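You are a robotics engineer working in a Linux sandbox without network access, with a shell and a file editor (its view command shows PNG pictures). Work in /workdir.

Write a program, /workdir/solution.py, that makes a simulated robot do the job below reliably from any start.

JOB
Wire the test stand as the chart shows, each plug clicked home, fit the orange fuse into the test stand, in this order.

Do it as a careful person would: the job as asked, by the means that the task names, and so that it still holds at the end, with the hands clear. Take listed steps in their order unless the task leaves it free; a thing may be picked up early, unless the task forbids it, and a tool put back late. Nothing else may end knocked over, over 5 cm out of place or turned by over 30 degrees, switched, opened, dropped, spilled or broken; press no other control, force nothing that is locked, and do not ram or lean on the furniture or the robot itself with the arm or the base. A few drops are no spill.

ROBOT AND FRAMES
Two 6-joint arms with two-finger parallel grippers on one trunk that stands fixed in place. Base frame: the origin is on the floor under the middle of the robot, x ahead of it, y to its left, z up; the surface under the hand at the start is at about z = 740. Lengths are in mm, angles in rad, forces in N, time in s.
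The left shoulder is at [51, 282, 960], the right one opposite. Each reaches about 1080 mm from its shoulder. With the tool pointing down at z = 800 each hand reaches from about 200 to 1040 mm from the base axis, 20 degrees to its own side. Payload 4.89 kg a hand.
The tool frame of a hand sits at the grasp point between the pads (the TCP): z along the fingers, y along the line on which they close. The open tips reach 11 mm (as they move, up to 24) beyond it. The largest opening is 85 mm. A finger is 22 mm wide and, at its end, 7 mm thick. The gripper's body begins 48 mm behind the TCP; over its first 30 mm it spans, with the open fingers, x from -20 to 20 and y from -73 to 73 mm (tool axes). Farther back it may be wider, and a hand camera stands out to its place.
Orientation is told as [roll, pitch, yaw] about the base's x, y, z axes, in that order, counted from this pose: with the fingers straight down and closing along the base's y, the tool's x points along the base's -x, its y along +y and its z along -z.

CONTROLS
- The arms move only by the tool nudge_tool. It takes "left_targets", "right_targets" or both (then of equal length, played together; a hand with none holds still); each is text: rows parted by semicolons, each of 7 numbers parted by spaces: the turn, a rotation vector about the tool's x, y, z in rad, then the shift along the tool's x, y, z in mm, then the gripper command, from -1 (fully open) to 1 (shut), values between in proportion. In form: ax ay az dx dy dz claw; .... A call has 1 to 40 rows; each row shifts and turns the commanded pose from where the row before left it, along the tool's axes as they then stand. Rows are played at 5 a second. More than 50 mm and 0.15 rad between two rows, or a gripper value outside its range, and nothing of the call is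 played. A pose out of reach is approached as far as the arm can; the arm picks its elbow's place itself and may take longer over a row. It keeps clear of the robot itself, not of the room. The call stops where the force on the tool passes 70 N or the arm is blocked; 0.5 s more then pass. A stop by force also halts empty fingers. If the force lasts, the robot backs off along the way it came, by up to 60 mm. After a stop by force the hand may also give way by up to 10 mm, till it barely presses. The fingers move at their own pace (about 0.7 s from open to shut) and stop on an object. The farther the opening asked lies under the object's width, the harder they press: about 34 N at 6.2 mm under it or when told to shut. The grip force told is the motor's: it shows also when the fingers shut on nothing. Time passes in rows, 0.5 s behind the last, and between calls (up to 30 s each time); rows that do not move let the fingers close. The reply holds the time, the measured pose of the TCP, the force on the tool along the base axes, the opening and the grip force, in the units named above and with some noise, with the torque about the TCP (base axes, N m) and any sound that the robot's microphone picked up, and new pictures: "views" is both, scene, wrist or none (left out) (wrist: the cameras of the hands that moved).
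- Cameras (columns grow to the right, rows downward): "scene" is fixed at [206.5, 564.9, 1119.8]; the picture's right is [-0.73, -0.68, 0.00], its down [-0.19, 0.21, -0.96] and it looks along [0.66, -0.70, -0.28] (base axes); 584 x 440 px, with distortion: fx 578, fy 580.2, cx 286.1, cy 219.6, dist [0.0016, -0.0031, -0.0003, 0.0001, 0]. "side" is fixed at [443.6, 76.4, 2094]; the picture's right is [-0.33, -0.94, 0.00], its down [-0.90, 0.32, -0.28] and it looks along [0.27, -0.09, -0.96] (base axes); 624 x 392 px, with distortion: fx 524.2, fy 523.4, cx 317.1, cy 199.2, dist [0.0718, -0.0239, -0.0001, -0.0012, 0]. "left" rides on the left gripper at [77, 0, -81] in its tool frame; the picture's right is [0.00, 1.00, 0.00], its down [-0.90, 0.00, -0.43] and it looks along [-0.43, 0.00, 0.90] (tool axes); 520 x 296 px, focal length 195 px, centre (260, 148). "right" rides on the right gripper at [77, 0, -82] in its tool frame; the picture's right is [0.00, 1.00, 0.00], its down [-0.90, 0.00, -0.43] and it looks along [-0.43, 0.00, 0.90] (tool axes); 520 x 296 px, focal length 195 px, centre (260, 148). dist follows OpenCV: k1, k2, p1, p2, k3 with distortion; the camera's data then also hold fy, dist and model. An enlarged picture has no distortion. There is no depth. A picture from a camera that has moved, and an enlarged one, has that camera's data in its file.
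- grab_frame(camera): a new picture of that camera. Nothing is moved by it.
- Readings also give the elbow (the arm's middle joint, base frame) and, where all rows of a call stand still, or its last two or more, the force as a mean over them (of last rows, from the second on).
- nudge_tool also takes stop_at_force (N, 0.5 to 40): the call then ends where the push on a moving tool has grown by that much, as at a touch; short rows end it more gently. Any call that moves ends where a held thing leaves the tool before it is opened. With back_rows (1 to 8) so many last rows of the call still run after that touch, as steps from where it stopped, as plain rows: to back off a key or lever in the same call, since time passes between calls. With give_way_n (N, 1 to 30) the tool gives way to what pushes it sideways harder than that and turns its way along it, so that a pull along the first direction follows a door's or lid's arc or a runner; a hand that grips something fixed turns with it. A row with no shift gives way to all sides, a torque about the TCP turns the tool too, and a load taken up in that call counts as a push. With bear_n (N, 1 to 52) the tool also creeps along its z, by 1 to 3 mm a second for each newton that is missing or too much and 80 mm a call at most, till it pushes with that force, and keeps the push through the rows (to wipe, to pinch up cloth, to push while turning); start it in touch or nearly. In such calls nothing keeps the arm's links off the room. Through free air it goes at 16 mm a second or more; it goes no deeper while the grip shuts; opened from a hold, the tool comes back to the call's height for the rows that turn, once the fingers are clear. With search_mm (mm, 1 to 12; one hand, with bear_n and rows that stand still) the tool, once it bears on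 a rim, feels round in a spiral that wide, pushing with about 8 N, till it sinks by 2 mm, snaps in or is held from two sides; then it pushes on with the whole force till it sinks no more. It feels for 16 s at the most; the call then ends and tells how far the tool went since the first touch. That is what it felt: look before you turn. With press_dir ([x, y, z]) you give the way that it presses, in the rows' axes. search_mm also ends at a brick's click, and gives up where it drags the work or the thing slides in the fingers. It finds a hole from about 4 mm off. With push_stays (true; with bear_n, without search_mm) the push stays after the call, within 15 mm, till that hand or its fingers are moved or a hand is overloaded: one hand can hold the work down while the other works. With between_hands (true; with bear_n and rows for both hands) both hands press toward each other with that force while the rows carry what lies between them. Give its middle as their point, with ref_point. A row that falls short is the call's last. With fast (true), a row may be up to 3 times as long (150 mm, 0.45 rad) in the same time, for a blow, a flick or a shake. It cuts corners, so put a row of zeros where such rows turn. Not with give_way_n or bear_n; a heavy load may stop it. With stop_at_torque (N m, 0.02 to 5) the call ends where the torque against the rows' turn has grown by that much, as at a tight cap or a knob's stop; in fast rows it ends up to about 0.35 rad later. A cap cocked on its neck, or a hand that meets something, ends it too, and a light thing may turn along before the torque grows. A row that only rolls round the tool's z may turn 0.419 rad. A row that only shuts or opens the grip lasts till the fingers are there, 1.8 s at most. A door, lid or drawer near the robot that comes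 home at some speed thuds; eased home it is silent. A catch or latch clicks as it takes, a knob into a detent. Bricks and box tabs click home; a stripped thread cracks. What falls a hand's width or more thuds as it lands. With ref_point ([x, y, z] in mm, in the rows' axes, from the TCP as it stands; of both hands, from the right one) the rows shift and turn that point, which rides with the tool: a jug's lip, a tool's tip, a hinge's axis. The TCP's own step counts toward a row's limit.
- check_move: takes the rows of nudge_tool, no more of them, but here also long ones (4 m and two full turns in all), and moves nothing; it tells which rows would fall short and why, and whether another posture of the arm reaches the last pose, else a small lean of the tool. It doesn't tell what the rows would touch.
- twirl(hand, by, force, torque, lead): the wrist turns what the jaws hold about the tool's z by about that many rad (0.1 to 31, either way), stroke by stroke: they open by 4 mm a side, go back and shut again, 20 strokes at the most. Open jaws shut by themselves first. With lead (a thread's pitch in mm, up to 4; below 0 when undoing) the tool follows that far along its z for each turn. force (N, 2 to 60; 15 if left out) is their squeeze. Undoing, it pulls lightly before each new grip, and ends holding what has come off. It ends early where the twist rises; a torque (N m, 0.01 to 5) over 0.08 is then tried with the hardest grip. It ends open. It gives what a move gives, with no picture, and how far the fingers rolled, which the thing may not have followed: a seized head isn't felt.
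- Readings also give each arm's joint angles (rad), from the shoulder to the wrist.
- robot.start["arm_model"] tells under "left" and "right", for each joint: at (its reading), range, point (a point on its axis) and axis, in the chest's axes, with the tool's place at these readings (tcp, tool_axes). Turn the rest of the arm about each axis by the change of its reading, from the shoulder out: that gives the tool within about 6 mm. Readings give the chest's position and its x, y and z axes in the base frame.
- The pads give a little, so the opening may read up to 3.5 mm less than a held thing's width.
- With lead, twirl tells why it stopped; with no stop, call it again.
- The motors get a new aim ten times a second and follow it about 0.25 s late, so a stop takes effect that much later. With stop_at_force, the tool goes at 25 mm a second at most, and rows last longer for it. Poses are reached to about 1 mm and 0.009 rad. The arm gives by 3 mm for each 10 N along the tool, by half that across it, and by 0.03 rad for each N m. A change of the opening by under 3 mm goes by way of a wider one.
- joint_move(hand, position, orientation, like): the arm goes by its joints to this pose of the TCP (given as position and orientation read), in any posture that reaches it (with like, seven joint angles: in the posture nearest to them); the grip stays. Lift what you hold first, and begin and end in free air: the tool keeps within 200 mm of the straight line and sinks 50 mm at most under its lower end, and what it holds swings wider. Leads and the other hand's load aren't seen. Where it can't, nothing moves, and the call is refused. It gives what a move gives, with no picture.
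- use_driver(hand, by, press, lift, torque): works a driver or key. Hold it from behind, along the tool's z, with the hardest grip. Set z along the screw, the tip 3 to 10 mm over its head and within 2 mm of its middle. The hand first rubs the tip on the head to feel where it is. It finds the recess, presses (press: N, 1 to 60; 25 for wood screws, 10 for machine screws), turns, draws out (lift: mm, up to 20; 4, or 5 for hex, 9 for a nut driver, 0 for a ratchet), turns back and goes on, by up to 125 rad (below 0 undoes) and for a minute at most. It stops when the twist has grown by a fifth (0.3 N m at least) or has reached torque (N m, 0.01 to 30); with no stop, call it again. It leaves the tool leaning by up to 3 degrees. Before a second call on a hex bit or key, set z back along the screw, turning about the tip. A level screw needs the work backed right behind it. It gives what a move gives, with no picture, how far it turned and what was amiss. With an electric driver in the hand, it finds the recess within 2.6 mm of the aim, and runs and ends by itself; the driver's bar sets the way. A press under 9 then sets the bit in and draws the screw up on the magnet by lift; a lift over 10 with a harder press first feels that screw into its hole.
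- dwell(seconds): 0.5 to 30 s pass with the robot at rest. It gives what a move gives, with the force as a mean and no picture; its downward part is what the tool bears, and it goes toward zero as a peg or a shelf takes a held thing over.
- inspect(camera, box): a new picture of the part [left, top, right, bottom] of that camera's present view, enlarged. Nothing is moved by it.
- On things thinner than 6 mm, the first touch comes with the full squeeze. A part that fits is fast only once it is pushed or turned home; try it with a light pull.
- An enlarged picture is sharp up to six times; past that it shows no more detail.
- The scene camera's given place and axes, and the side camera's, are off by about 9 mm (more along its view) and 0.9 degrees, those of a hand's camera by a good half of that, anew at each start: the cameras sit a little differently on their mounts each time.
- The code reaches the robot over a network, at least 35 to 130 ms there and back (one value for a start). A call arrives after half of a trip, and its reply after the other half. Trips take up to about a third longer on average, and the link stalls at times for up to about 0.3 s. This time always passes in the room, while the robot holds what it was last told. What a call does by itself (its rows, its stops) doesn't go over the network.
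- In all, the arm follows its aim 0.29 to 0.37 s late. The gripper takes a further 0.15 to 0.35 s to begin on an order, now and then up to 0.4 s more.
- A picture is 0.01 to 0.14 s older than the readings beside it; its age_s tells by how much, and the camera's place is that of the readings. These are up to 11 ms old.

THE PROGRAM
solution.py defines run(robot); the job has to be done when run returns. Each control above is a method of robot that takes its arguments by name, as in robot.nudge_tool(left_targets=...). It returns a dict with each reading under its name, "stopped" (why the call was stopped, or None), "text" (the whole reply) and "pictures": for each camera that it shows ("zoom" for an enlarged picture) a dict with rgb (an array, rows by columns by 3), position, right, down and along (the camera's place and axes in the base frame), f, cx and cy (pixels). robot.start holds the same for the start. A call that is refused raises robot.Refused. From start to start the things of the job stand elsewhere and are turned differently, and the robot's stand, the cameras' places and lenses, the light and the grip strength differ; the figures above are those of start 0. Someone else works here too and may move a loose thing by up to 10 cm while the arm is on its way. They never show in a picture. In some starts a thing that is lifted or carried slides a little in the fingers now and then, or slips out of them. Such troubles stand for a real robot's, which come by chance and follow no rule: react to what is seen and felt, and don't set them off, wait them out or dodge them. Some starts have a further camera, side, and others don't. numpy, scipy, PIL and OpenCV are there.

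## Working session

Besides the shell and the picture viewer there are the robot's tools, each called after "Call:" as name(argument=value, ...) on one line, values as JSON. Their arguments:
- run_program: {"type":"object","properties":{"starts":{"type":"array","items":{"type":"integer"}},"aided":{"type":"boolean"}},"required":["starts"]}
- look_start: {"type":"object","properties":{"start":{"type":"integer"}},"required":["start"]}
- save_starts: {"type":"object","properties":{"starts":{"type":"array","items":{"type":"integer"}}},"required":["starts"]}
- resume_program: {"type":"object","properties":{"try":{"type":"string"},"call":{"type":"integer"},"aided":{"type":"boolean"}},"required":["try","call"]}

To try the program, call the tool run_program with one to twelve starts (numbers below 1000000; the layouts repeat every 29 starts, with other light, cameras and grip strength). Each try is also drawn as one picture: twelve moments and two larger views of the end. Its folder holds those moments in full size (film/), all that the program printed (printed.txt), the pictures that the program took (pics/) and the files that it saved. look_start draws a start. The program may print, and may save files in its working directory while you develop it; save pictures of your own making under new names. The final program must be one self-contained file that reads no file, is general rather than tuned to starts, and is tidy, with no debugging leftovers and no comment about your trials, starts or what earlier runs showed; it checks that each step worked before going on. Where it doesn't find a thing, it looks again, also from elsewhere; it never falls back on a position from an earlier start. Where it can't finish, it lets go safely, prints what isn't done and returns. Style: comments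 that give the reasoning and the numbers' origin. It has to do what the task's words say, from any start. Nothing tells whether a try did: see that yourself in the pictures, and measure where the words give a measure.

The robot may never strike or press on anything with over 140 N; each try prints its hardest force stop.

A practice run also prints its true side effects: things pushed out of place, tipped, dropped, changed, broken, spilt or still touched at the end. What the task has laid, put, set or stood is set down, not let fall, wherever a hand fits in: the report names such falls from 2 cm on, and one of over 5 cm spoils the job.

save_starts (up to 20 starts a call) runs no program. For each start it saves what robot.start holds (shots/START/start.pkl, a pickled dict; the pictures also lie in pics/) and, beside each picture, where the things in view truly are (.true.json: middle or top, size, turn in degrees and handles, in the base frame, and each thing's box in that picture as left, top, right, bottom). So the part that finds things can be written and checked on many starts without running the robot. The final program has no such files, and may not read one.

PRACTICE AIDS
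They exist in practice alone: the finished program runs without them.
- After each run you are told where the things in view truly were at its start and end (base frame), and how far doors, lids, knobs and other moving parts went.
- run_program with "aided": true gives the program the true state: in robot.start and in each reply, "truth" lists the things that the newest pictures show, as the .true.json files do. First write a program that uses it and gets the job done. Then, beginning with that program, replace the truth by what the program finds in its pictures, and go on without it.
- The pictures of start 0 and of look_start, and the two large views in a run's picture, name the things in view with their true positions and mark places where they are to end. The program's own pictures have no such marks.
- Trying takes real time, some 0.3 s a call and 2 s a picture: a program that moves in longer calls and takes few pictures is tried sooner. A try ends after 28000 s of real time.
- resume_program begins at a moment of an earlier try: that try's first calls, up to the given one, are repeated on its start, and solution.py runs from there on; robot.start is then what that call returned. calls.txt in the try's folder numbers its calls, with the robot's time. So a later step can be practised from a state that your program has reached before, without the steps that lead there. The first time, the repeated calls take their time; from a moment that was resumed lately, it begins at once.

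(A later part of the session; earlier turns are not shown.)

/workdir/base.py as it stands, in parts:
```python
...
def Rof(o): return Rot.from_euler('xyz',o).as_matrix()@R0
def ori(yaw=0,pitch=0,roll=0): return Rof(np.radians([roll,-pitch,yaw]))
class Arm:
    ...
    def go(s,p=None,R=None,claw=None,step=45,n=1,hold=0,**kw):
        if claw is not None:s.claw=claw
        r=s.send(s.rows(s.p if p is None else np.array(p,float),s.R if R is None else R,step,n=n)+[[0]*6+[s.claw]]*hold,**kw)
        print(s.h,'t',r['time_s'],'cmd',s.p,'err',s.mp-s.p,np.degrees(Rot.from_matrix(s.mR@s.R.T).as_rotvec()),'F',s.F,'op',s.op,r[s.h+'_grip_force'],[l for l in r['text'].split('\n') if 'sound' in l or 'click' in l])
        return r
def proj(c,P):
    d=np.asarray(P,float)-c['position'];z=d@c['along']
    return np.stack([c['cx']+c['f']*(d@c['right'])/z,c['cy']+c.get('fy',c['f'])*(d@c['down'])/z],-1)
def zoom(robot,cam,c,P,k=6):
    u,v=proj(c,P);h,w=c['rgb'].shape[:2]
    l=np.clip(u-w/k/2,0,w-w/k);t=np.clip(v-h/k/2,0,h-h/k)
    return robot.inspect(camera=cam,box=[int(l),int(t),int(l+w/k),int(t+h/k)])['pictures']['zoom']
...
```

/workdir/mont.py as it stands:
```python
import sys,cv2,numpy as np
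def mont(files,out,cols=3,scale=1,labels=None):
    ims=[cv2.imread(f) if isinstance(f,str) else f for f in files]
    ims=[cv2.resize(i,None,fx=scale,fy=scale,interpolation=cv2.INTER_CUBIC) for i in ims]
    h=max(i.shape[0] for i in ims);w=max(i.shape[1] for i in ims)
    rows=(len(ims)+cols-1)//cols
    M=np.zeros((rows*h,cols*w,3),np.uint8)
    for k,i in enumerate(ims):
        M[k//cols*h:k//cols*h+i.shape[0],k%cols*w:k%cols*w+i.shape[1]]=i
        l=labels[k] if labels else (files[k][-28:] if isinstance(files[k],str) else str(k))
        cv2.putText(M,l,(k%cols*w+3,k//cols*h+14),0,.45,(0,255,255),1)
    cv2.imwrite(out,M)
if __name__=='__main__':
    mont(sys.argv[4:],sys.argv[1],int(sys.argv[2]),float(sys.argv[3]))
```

View /workdir/v/a.png

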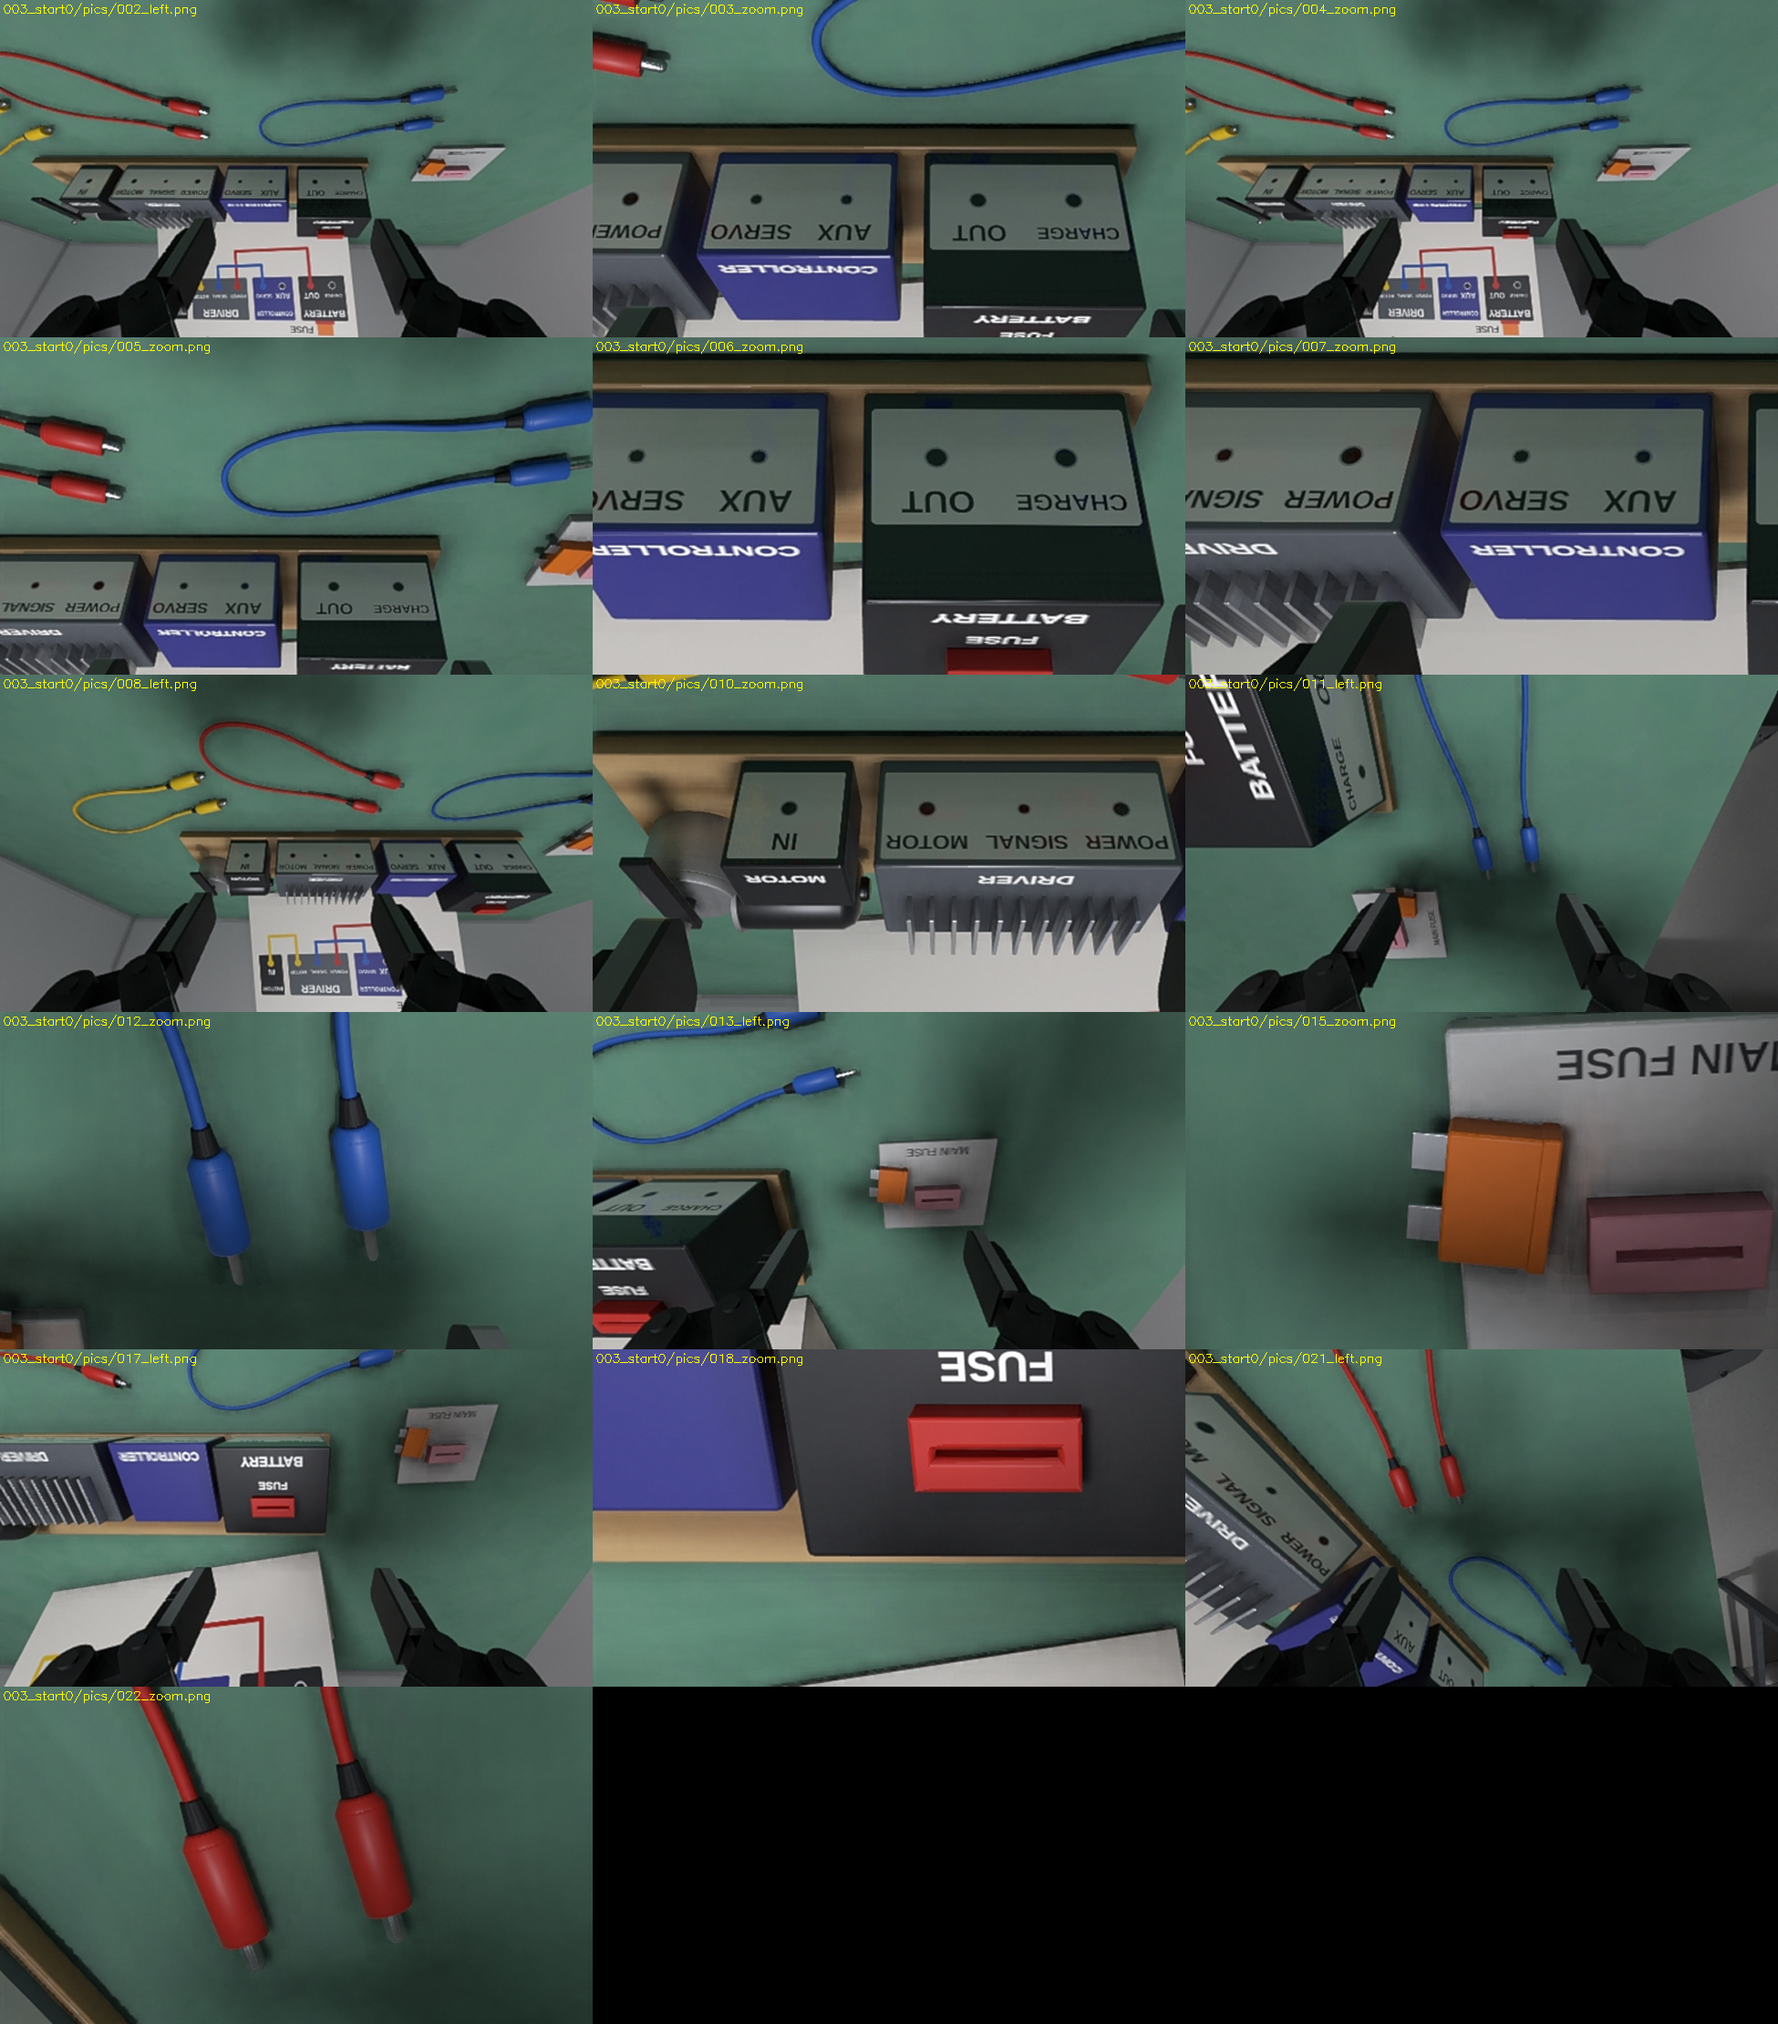

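```bash
cd /workdir; cat > e1.py <<'E'
def run(robot):
    L=Arm(robot,'left');Rr=Arm(robot,'right')
    Rr.go([500,-450,1080],ori())
    out=[]
    for p,R in [([740,60,870],ori(0,35)),([760,80,870],ori(-30,25)),([760,-30,870],ori(30,30)),([760,-60,830],ori(0,45)),([760,-190,830],ori(0,45)),([760,-150,880],ori(-25,30)),([760,-180,860],ori(15,35,-10)),([800,60,900],ori(0,15)),([880,90,900],ori(0,20)),([860,90,880],ori(0,45)),([880,120,890],ori(-40,25))]:
        r=L.go(p,R,views='wrist',hold=2);c=r['pictures']['left']
        print(r['left_joint angles'])
        pics=[c]
        ys=[75,-10,-110,-190]
        tg=[[868,y,775] for y in ys if abs(y-p[1])<130] if p[0]<850 else [[920,85,835]]
        for t in tg: pics.append(zoom(robot,'left',c,t,3 if p[0]<850 else 4))
        out.append(({k:v for k,v in r.items() if k!='pictures'},pics))
    pickle.dump(out,open('geo.pkl','wb'))
    print(robot.check_move(left_targets='0 0 0 0 0 300 -1'))
    print(robot.check_move(left_targets='0 0 0 0 0 -30 -1'))
    r=L.go([700,60,900],ori(0,20),claw=.7,views='both')
    zoom(robot,'scene',r['pictures']['scene'],L.p+[0,0,40],3)
E
cat base.py e1.py > solution.py
```

```text
(no output)
```

Call:
run_program(starts=[0], aided=true)

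```text
start 0: the program ran to its end; ended at 29 s after 36 calls; force stops 0; side effects: none; picture: runs/004_start0/film.png
truly, at the start (base frame, mm): red patch lead middle [750.0, -165.0, 743.0]; red patch plug middle [764.0, -57.0, 746.0], turned 158.0 degrees; red patch plug middle [802.0, -69.0, 746.0], turned -13.0 degrees; blue patch lead middle [791.0, 89.0, 743.0]; blue patch plug middle [747.0, 190.0, 746.0], turned 18.0 degrees; blue patch plug middle [786.0, 199.0, 746.0], turned -169.0 degrees; yellow patch lead middle [817.0, -361.0, 743.0]; yellow patch plug middle [765.0, -266.0, 746.0], turned 180.0 degrees; yellow patch plug middle [803.0, -253.0, 746.0], turned -171.0 degrees; test stand middle [916.0, -76.0, 790.0], turned -90.0 degrees; orange fuse middle [863.0, 244.0, 753.0], turned 174.0 degrees; fuse board middle [868.0, 284.0, 748.0], turned -87.0 degrees
truly, at the end (base frame, mm): red patch lead middle [750.0, -165.0, 743.0]; red patch plug middle [764.0, -57.0, 746.0], turned 158.0 degrees; red patch plug middle [802.0, -69.0, 746.0], turned -13.0 degrees; blue patch lead middle [791.0, 89.0, 743.0]; blue patch plug middle [747.0, 190.0, 746.0], turned 18.0 degrees; blue patch plug middle [786.0, 199.0, 746.0], turned -169.0 degrees; yellow patch lead middle [817.0, -361.0, 743.0]; yellow patch plug middle [765.0, -266.0, 746.0], turned 180.0 degrees; yellow patch plug middle [803.0, -253.0, 746.0], turned -171.0 degrees; test stand middle [916.0, -76.0, 790.0], turned -90.0 degrees; orange fuse middle [863.0, 244.0, 753.0], turned 174.0 degrees; fuse board middle [868.0, 284.0, 748.0], turned -87.0 degrees
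tre': [868.0, 284.0, 748.0], 'size': [90.0, 80.0, 17.0], 'yaw': -87.0, 'tilt': 0, 'foot_top_z': [740.0, 757.0]}, {'name': 'wiring chart', 'centre': [1143.0, -35.0, 873.0], 'size': [420.0, 193.0, 265.0], 'yaw': -79.0, 'tilt': 0, 'foot_top_z': [740.0, 1005.0]}], 'pictures': {}}
{'stopped': None, 'text': 'every row is in reach', 'every row is in reach': '', 'truth': [{'name': 'red patch lead', 'centre': [750.0, -165.0, 743.0], 'corners': [[757.0, -78.0, 746.0], [711.0, -222.0, 742.0], [749.0, -235.0, 742.0], [795.0, -90.0, 746.0]], 'top_z': 746.0}, {'name': 'red patch plug', 'centre': [764.0, -57.0, 746.0], 'size': [13.0, 13.0, 48.0], 'yaw': 158.0, 'tilt': 90, 'foot_top_z': [740.0, 753.0]}, {'name': 'red patch plug', 'centre': [802.0, -69.0, 746.0], 'size': [13.0, 13.0, 48.0], 'yaw': -13.0, 'tilt': 90, 'foot_top_z': [740.0, 753.0]}, {'name': 'blue patch lead', 'centre': [791.0, 89.0, 743.0], 'corners': [[792.0, 176.0, 746.0], [753.0, 167.0, 746.0], [786.0, 21.0, 742.0], [823.0, 28.0, 742.0]], 'top_z': 746.0}, {'name': 'blue patch plug', 'centre': [747.0, 190.0, 746.0], 'size': [13.0, 13.0, 52.0], 'yaw': 18.0, 'tilt': 90, 'foot_top_z': [740.0, 753.0]}, {'name': 'blue patch plug', 'centre': [786.0, 199.0, 746.0], 'size': [13.0, 13.0, 52.0], 'yaw': -169.0, 'tilt': 90, 'foot_top_z': [740.0, 753.0]}, {'name': 'yellow patch lead', 'centre': [817.0, -361.0, 743.0], 'corners': [[810.0, -274.0, 746.0], [772.0, -286.0, 746.0], [820.0, -430.0, 742.0], [856.0, -416.0, 742.0]], 'top_z': 746.0}, {'name': 'yellow patch plug', 'centre': [765.0, -266.0, 746.0], 'size': [13.0, 13.0, 48.0], 'yaw': 180.0, 'tilt': 90, 'foot_top_z': [740.0, 753.0]}, {'name': 'yellow patch plug', 'centre': [803.0, -253.0, 746.0], 'size': [13.0, 13.0, 48.0], 'yaw': -171.0, 'tilt': 90, 'foot_top_z': [740.0, 753.0]},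 {'name': 'test stand', 'centre': [916.0, -76.0, 790.0], 'size': [470.0, 124.0, 100.0], 'yaw': -90.0, 'tilt': 0, 'foot_top_z': [740.0, 840.0]}, {'name': 'orange fuse', 'centre': [863.0, 244.0, 753.0], 'size': [30.0, 10.0, 29.0], 'yaw': 174.0, 'tilt': 88, 'foot_top_z': [747.0, 758.0]}, {'name': 'fuse board', 'centre': [868.0, 284.0, 748.0], 'size': [90.0, 80.0, 17.0], 'yaw': -87.0, 'tilt': 0, 'foot_top_z': [740.0, 757.0]}, {'name': 'wiring chart', 'centre': [1143.0, -35.0, 873.0], 'size': [420.0, 193.0, 265.0], 'yaw': -79.0, 'tilt': 0, 'foot_top_z': [740.0, 1005.0]}], 'pictures': {}}
left t 28.6 cmd [700.  60. 900.] err [-1.   1.3 -1.2] [-0.11 -0.4   0.08] F [-0.5 -0.2  0.5] op 12.7 0.0 []
```

```bash
cd /workdir; cut -c1-330 runs/004_start0/printed.txt; ls runs/004_start0; python3 mont.py v/a.png 4 0.92 $(ls runs/004_start0/pics/*zoom.png)
```

```text
right t 1.8 cmd [ 500. -450. 1080.] err [ 0.6  0.9 -2.5] [ 0.17 -0.17  0.  ] F [-0.6  0.   0.2] op 85.1 0.0 []
left t 4.5 cmd [740.  60. 870.] err [ 0.1 -0.8  0.5] [-0.24  0.11  0.07] F [0.4 0.2 0.1] op 85.0 0.1 []
[0.379, 0.691, 0.0, 1.649, 2.916, 1.782, 0.318]
left t 6.5 cmd [760.  80. 870.] err [0.8 0.5 0.6] [-0.1  -0.18  0.21] F [ 0.1 -0.8 -0.7] op 85.0 0.0 []
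[0.241, 0.672, 0.0, 1.571, 2.667, 1.454, -0.253]
left t 9.4 cmd [760. -30. 870.] err [0.2 0.7 0.4] [-0.1  -0.02  0.02] F [ 0.5 -0.1 -1. ] op 85.0 0.0 []
[0.536, 0.878, 0.0, 1.166, 2.32, 2.021, 0.998]
left t 11.7 cmd [760. -60. 830.] err [-0.8  1.1 -1.2] [-0.08 -0.32  0.09] F [ 0.3 -0.3 -0.3] op 85.0 0.1 []
[0.548, 0.946, 0.0, 1.403, 3.061, 1.951, 0.408]
left t 13.6 cmd [ 760. -190.  830.] err [1.2 1.8 1.4] [-0.08 -0.21  0.09] F [-0.5 -0.9  0. ] op 85.0 0.0 []
[0.688, 1.119, 0.0, 1.002, 2.784, 2.039, 0.527]
left t 15.6 cmd [ 760. -150.  880.] err [ 0.3 -0.1  0.7] [-0.12 -0.03  0.02] F [-0.5 -0.8  0.3] op 85.0 0.0 []
[0.55, 0.92, 0.0, 1.121, 2.562, 1.627, 0.099]
left t 17.9 cmd [ 760. -180.  860.] err [ 0.5  0.3 -0.1] [-0.11 -0.04  0.1 ] F [ 0.2 -0.1 -0.2] op 85.0 0.1 []
[0.653, 1.038, 0.0, 0.99, 2.567, 1.92, 0.764]
left t 20.4 cmd [800.  60. 900.] err [1.8 0.4 0.4] [-0.11 -0.18  0.08] F [ 0.3  1.1 -0.2] op 85.0 0.0 []
[0.312, 0.778, 0.0, 1.196, 2.227, 1.649, 0.304]
left t 22.0 cmd [880.  90. 900.] err [ 2.1 -0.8 -0.5] [-0.16  0.    0.11] F [-1.5  0.4 -0.2] op 85.0 0.1 []
[0.253, 0.904, 0.0, 1.002, 2.244, 1.655, 0.241]
left t 24.0 cmd [860.  90. 880.] err [ 0.8  0.2 -0.1] [-0.2  -0.09  0.03] F [ 0.6 -1.1  0.3] op 85.0 0.0 []
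[0.291, 0.871, 0.0, 1.398, 3.035, 1.773, 0.211]
left t 26.4 cmd [880. 120. 890.] err [0.1 1.5 0.6] [-0.13 -0.16  0.12] F [ 0.4  0.2 -0.1] op 85.0 0.2 []
[0.131, 0.846, 0.0, 1.171, 2.395, 1.34, -0.522]
{'stopped': None, 'text': 'every row is in reach', 'every row is in reach': '', 'truth': [{'name': 'red patch lead', 'centre': [750.0, -165.0, 743.0], 'corners': [[757.0, -78.0, 746.0], [711.0, -222.0, 742.0], [749.0, -235.0, 742.0], [795.0, -90.0, 746.0]], 'top_z': 746.0}, {'name': 'red patch plug', 'centre': [764.0, -57.0, 746
{'stopped': None, 'text': 'every row is in reach', 'every row is in reach': '', 'truth': [{'name': 'red patch lead', 'centre': [750.0, -165.0, 743.0], 'corners': [[757.0, -78.0, 746.0], [711.0, -222.0, 742.0], [749.0, -235.0, 742.0], [795.0, -90.0, 746.0]], 'top_z': 746.0}, {'name': 'red patch plug', 'centre': [764.0, -57.0, 746
left t 28.6 cmd [700.  60. 900.] err [-1.   1.3 -1.2] [-0.11 -0.4   0.08] F [-0.5 -0.2  0.5] op 12.7 0.0 []
calls.txt
film
film.png
geo.pkl
pics
printed.txt
solution.py
```

View /workdir/v/a.png

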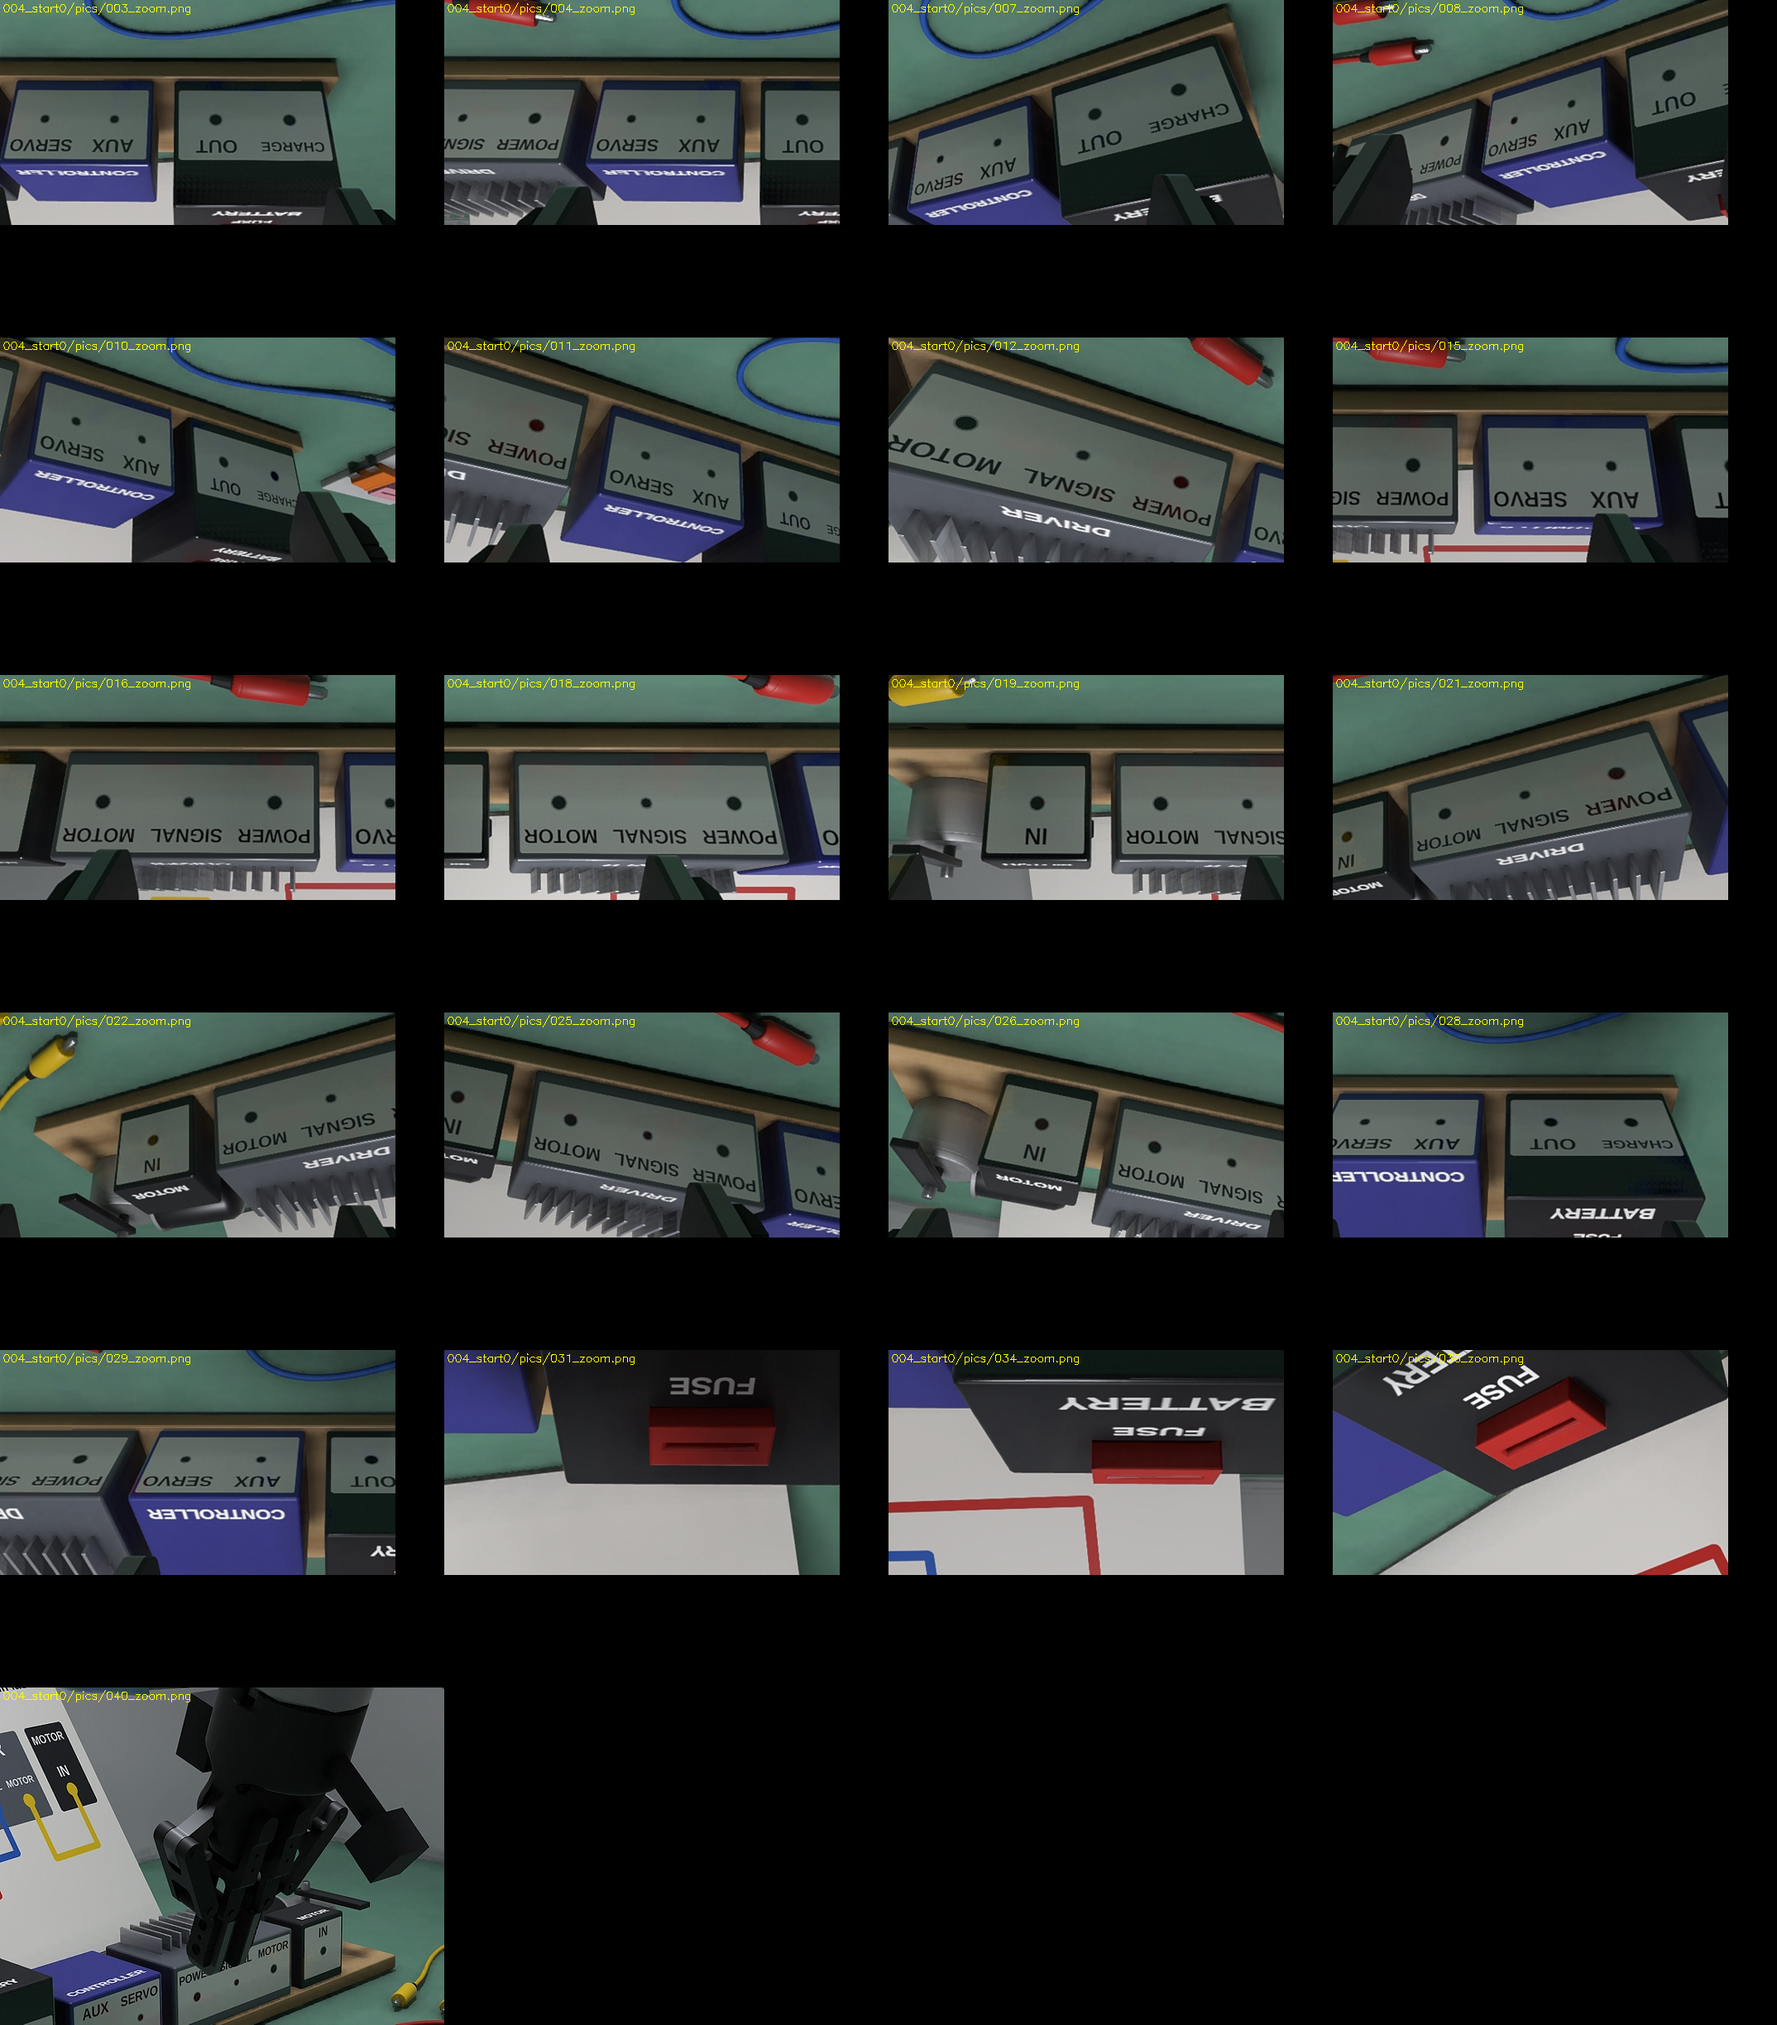

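```bash
cd /workdir; cat > geo.py <<'E'
from base import *
from scipy.optimize import least_squares
D=pickle.load(open('runs/004_start0/geo.pkl','rb'))
def ray(c,uv):
    uv=np.asarray(uv,float)
    return c['along']+((uv[...,0:1]-c['cx'])/c['f'])*c['right']+((uv[...,1:2]-c['cy'])/c['f'])*c['down']
def blobs(c):
    g=c['rgb'][...,1].astype(np.float32)
    bg=cv2.medianBlur(c['rgb'][...,1].copy(),61).astype(np.float32)
    m=(g<0.62*bg).astype(np.uint8)
    n,lab,st,ce=cv2.connectedComponentsWithStats(m)
    out=[]
    for i in range(1,n):
        if not 30<st[i,4]<900: continue
        ys,xs=np.nonzero(lab==i);C=np.cov(xs,ys);a=4*np.pi*np.sqrt(np.linalg.det(C))
        if st[i,4]/a<0.97 or np.linalg.cond(C)>6: continue
        k=cv2.dilate((lab==i).astype(np.uint8),np.ones((5,5)))>0
        ring=(cv2.dilate(k.astype(np.uint8),np.ones((5,5)))>0)&~k
        b=np.median(g[ring]);d=np.median(g[lab==i])
        w=np.clip(((b-g)/(b-d)-.2)/.6,0,1)*k
        Y,X=np.mgrid[:g.shape[0],:g.shape[1]]
        out.append(((w*X).sum()/w.sum(),(w*Y).sum()/w.sum(),w.sum()))
    return out
obs=[]
for r,pics in D[:8]:
    for c in pics[1:]:
        for u,v,a in blobs(c):
            d=ray(c,[u,v]);P=c['position']+d*(865-c['position'][0])/d[0]
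            if abs(P[2]-775)<10: obs.append((c,u,v,P,a))
ys=np.array([o[3] for o in obs]);o=np.argsort(ys[:,1]);print(ys[o][:,1:].T)
idx=np.zeros(len(obs),int);idx[o]=np.r_[0,np.cumsum(np.diff(ys[o,1])>15)]
print(idx.max())
def fix(c,x):
    A=np.c_[c['right'],c['down'],c['along']];B=A@Rot.from_rotvec(x[3:6]/100).as_matrix()
    return dict(c,position=c['position']+A@x[:3],right=B[:,0],down=B[:,1],along=B[:,2])
for off in (0,.5):
  for useF in (0,1):
    def res(x):
        P=x[7:].reshape(-1,3)
        return np.r_[np.concatenate([proj(dict(fix(c,x),f=c['f']*(1+useF*x[6]/100)),P[i])-[u+off,v+off] for (c,u,v,_,a),i in zip(obs,idx)]),x[:7]*.01]
    s=least_squares(res,np.r_[np.zeros(7),np.concatenate([ys[idx==i].mean(0) for i in range(8)])],loss='soft_l1',f_scale=.5)
    print(off,s.x[:7],s.fun.std(),np.median(abs(s.fun)));print(s.x[7:].reshape(-1,3).T)
    cov=np.linalg.inv(s.jac.T@s.jac)*s.fun.var();print(np.sqrt(np.diag(cov))[:10])
    if not useF and off==.5: pickle.dump(s.x,open('cal0.pkl','wb'));print(s.fun[:-7].reshape(-1,2).T)
for r,pics in D[:3]:
    R=Rof(r['left_orientation']);c=pics[0]
    print(R.T@(c['position']-r['left_position']),(R.T@c['along'])*1000,R.T@c['right']*1000,c['position'],[ (p['cx'],p['cy'],p['f']) for p in pics])
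E
python3 geo.py
```

```text
[[-278.41 -219.1  -219.1  -215.25 -213.88 -213.84 -157.46 -157.45 -156.79 -153.6  -153.6  -153.48 -152.33 -152.29 -115.63 -114.09 -114.09 -113.96
  -110.63 -110.21 -110.21 -109.01 -108.97  -78.89  -74.56  -73.06  -70.9   -70.89  -70.5   -67.61  -67.57  -66.58  -65.48  -21.56  -21.5   -16.96
   -16.89  -16.06  -15.99  -13.2   -13.2    -9.96   -9.88   -7.23   19.67   19.72   24.48   24.54   24.85   24.92   28.27   31.46   31.53   79.73
    79.76   84.46   84.52   84.85   84.89   91.85   91.93  123.44  127.87  128.77  135.8 ]
 [ 767.89  778.65  778.69  782.75  780.88  780.96  778.9   778.93  782.4   782.91  782.93  779.69  780.91  780.96  779.83  779.02  779.07  782.51
   779.53  783.02  783.04  780.95  780.97  777.23  774.54  779.96  782.7   782.69  779.23  779.44  779.47  783.16  781.05  777.38  777.48  774.51
   774.52  780.07  779.97  782.88  782.86  779.23  779.26  781.08  777.56  777.66  774.54  774.55  780.14  780.02  783.03  779.12  779.15  777.89
   777.97  780.28  780.16  774.57  774.59  778.95  778.99  778.09  780.27  774.62  778.82]]
8/workdir/geo.py:16: RuntimeWarning: divide by zero encountered in scalar divide
  if st[i,4]/a<0.97 or np.linalg.cond(C)>6: continue
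Traceback (most recent call last):
  File "/workdir/geo.py", line 41, in <module>
    s=least_squares(res,np.r_[np.zeros(7),np.concatenate([ys[idx==i].mean(0) for i in range(8)])],loss='soft_l1',f_scale=.5)
  File "/workdir/geo.py", line 40, in res
    return np.r_[np.concatenate([proj(dict(fix(c,x),f=c['f']*(1+useF*x[6]/100)),P[i])-[u+off,v+off] for (c,u,v,_,a),i in zip(obs,idx)]),x[:7]*.01]
                                                                                ~^^^
IndexError: index 8 is out of bounds for axis 0 with size 8
```

```bash
cd /workdir; sed -i 's/if abs(P\[2\]-775)<10:/if abs(P[2]-779)<8:/' geo.py; python3 geo.py 2>&1 | tail -n +9
```

```text
   780.07  779.97  782.88  782.86  779.23  779.26  781.08  777.56  777.66  774.54  774.55  780.14  780.02  783.03  779.12  779.15  777.89  777.97
   780.28  780.16  774.57  774.59  778.95  778.99  778.09  780.27  774.62  778.82]]
7
0 [ 3.51 -4.66 -2.73 -0.68 -0.99 -0.25  0.  ] 0.20758914944879364 0.14444042435764004
[[ 855.56  855.43  855.2   855.1   854.85  854.73  854.47  854.36]
 [-213.04 -153.1  -111.12  -69.1   -13.1    26.91   84.93  126.92]
 [ 782.08  782.06  782.09  782.09  782.08  782.1   782.18  782.15]]
[ 0.13  0.2   0.09  0.06  0.05  0.02 20.76  0.18  0.09  0.18]
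0 [ 3.51 -4.72 -3.54 -0.73 -1.   -0.25  0.37] 0.20564178012364223 0.1282012750540389
[[ 855.57  855.39  855.25  855.16  854.9   854.75  854.5   854.44]
 [-213.05 -153.14 -111.14  -69.1   -13.1    26.9    84.89  126.89]
 [ 782.15  782.15  782.14  782.14  782.13  782.17  782.24  782.18]]
[0.12 0.2  0.45 0.06 0.05 0.02 0.2  0.17 0.09 0.18]
0.5 [ 3.33 -4.69 -2.72 -0.62 -1.01 -0.25  0.  ] 0.20604144903493724 0.13994103310020023
[[ 855.6   855.42  855.22  855.14  854.89  854.75  854.44  854.32]
 [-213.07 -153.14 -111.15  -69.13  -13.12   26.9    84.91  126.89]
 [ 782.09  782.09  782.1   782.1   782.09  782.12  782.23  782.2 ]]
[ 0.13  0.2   0.09  0.06  0.05  0.02 20.6   0.17  0.09  0.18]
[[ 0.03  0.16  0.16  0.08  0.27  0.16  0.26  0.28  0.28 -0.05 -0.01  0.04  0.03 -0.08 -0.04 -0.05 -0.02  0.13  0.14  0.24  0.18  0.01  0.03  0.05
   0.15  0.09 -0.07  0.04  0.15  0.23  0.26  0.18  0.18  0.12  0.29  0.14  0.11  0.19  0.4   0.16  0.18 -0.01 -0.04 -0.07 -0.02 -0.12 -0.14 -0.09
  -0.17 -0.31 -0.32 -0.33 -0.17 -0.09 -0.2  -0.18 -0.3  -0.27 -0.4  -0.37 -0.61 -0.45 -0.59 -0.55]
 [-0.01  0.18  0.12  0.1  -0.12 -0.09 -0.21 -0.06 -0.14 -0.2  -0.12 -0.06 -0.09 -0.25 -0.18 -0.21 -0.09 -0.22 -0.18 -0.07 -0.1  -0.29 -0.3  -0.24
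  -0.14 -0.26 -0.25 -0.2   0.11  0.03  0.04  0.19  0.14  0.23  0.09 -0.04 -0.03 -0.02 -0.12 -0.1  -0.08 -0.13 -0.05 -0.02  0.04 -0.16 -0.08 -0.03
  -0.06  0.12  0.16  0.14  0.16  0.13  0.24  0.24  0.34  0.28  0.38  0.38  0.46  0.31  0.37  0.37]]
0.5 [ 3.33 -4.73 -3.26 -0.65 -1.01 -0.25  0.25] 0.20535253366041942 0.13459533215524289
[[ 855.61  855.4   855.26  855.18  854.92  854.76  854.47  854.38]
 [-213.07 -153.16 -111.16  -69.13  -13.12   26.89   84.89  126.87]
 [ 782.14  782.16  782.14  782.13  782.13  782.17  782.27  782.22]]
[0.12 0.2  0.46 0.06 0.05 0.02 0.2  0.17 0.09 0.18]
[ 77.78   0.93 -81.81] [-431.17   -1.47  902.27] [  -1.48 1000.01    0.91] [629.5  60.1 893.1] [(260.0, 148.0, 194.7), (227.1, 116.6, 581.8), (414.0, 116.6, 582.0)]
[ 77.93  -0.04 -82.22] [-430.51   -0.15  902.65] [  -0.56 1000.02   -0.07] [669.2 132.9 911.8] [(260.0, 148.0, 194.7), (144.9, 98.7, 582.0), (315.3, 47.8, 582.0)]
[ 76.96   0.66 -81.89] [-431.4    -0.13  902.18] [  0.62 999.93   0.41] [666.7 -82.5 902.9] [(260.0, 148.0, 194.7), (186.7, 71.8, 582.0), (351.2, 116.6, 582.0), (614.3, 191.4, 582.0)]
```

```bash
cd /workdir; cat > g2.py <<'E'
from base import *
D=pickle.load(open('runs/004_start0/geo.pkl','rb'))
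M=pickle.load(open('shots/0/start.pkl','rb'))['arm_model']['left']
def fk(q):
    p=np.array(M['tcp']);R=np.array(M['tool_axes']).T
    for i in reversed(range(7)):
        a=np.array(M['axis'][i]);Q=Rot.from_rotvec(a*(q[i]-M['at'][i])).as_matrix()
        p=Q@(p-M['point'][i])+M['point'][i];R=Q@R
    return p+[0,0,960],R
for r,pics in D:
    R=Rof(r['left_orientation']);c=pics[0]
    p,Q=fk(r['left_joint angles'])
    print(R.T@(c['position']-r['left_position']),(R.T@c['along'])*1000,R.T@c['right']*1000,np.std([p['position'] for p in pics],0),p-r['left_position'],Q.T@(c['position']-p))
E
python3 g2.py
cat > g3.py <<'E'
from base import *
import sys
D=pickle.load(open('runs/004_start0/geo.pkl','rb'))
x=pickle.load(open('cal0.pkl','rb'))
def fix(c,x):
    A=np.c_[c['right'],c['down'],c['along']];B=A@Rot.from_rotvec(x[3:6]/100).as_matrix()
    return dict(c,position=c['position']+A@x[:3],right=B[:,0],down=B[:,1],along=B[:,2],cx=c['cx']-.5,cy=c['cy']-.5)
O=np.array([855.0,-76.1,740]);Q=Rot.from_euler('z',.21,degrees=True).as_matrix()
def rect(pics,org,eu,ev,w,h,s):
    U,V=np.meshgrid(np.arange(w*s)/s,np.arange(h*s)/s)
    P=(np.array(org)+U[...,None]*eu+V[...,None]*ev)@Q.T+O
    out=np.zeros((h*s,w*s,3),np.uint8)
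    for c in pics:
        c=fix(c,x);uv=proj(c,P).astype(np.float32)
        im=cv2.remap(c['rgb'],uv[...,0],uv[...,1],cv2.INTER_CUBIC)
        ok=(uv[...,0]>0)&(uv[...,0]<519)&(uv[...,1]>0)&(uv[...,1]<295)
        out[ok]=im[ok]
    out=out[...,::-1].copy()
    iu=np.argmax(np.abs(eu));iv=np.argmax(np.abs(ev))
    for u in range(0,w,10):
        cv2.line(out,(u*s,0),(u*s,6),(0,255,255),1)
        if u%20==0:cv2.putText(out,str(int(org[iu]+eu[iu]*u)),(u*s-8,18),0,.35,(0,255,255),1)
    for v in range(0,h,10):
        cv2.line(out,(0,v*s),(6,v*s),(0,255,255),1);cv2.putText(out,str(int(org[iv]+ev[iv]*v)),(8,v*s+4),0,.35,(0,255,255),1)
    return out
if __name__=='__main__':
    a=rect([D[3][1][0],D[4][1][0]]+D[0][1]+D[4][1][1:]+D[3][1][1:],[0,250,110],np.array([0,-1,0]),np.array([0,0,-1]),470,120,4)
    cv2.imwrite('v/a.png',a)
    from mont import mont
    mont([rect(D[k][1],[90,230,z],np.array([0,-1,0]),np.array([-1,0,0]),100,100,5) for z in(88,100) for k in (8,9,10)],'v/b.png',3)
E
python3 g3.py
```

```text
[ 77.78   0.93 -81.81] [-431.17   -1.47  902.27] [  -1.48 1000.01    0.91] [0.   0.   0.05] [0.01 0.33 0.41] [ 77.99   0.58 -81.51]
[ 77.93  -0.04 -82.22] [-430.51   -0.15  902.65] [  -0.56 1000.02   -0.07] [0. 0. 0.] [-0.18  0.3  -0.01] [ 77.74  -0.11 -82.02]
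[ 76.96   0.66 -81.89] [-431.4    -0.13  902.18] [  0.62 999.93   0.41] [0.   0.05 0.  ] [ 0.03 -0.03  0.02] [ 76.96   0.8  -81.89]
[ 77.67   0.57 -82.25] [-431.59   -0.03  902.08] [  -0.13 1000.     -0.02] [0. 0. 0.] [ 0.23  0.24 -0.14] [ 77.71   0.42 -82.53]
[ 77.63   0.57 -81.88] [-431.41   -0.73  902.2 ] [  -0.41 1000.      0.69] [0. 0. 0.] [ 0.12 -0.36  0.55] [ 77.95   0.97 -81.72]
[ 77.9    0.31 -82.22] [-431.43   -0.11  902.13] [ -0.68 999.98  -0.1 ] [0.   0.05 0.  ] [-0.58 -0.12 -0.6 ] [ 77.28   0.67 -82.41]
[ 77.7    0.78 -81.97] [-431.78   -0.78  901.94] [ -0.72 999.99   0.61] [0.05 0.05 0.  ] [-0.62 -0.14 -0.89] [ 76.67   0.69 -82.32]
[ 77.74   0.73 -81.61] [-431.61   -0.3   902.03] [  -0.93 1000.     -0.09] [0.05 0.05 0.  ] [-0.49 -0.42 -0.02] [ 77.29   1.11 -81.47]
[ 77.61   0.56 -81.77] [-431.     -1.03  902.39] [  -1.14 1000.      0.61] [0.05 0.05 0.05] [-0.08  0.9   0.06] [ 77.65  -0.3  -81.61]
[ 77.29   0.74 -81.94] [-430.94   -2.06  902.33] [  -1.05 1000.01    1.86] [0. 0. 0.] [0.25 0.75 0.33] [ 77.71  -0.04 -81.88]
[ 77.82  -0.07 -82.06] [-430.52   -0.37  902.54] [  -2.05 1000.02   -0.58] [0. 0. 0.] [-0.45 -0.47 -0.04] [ 77.76   0.42 -82.08]
```

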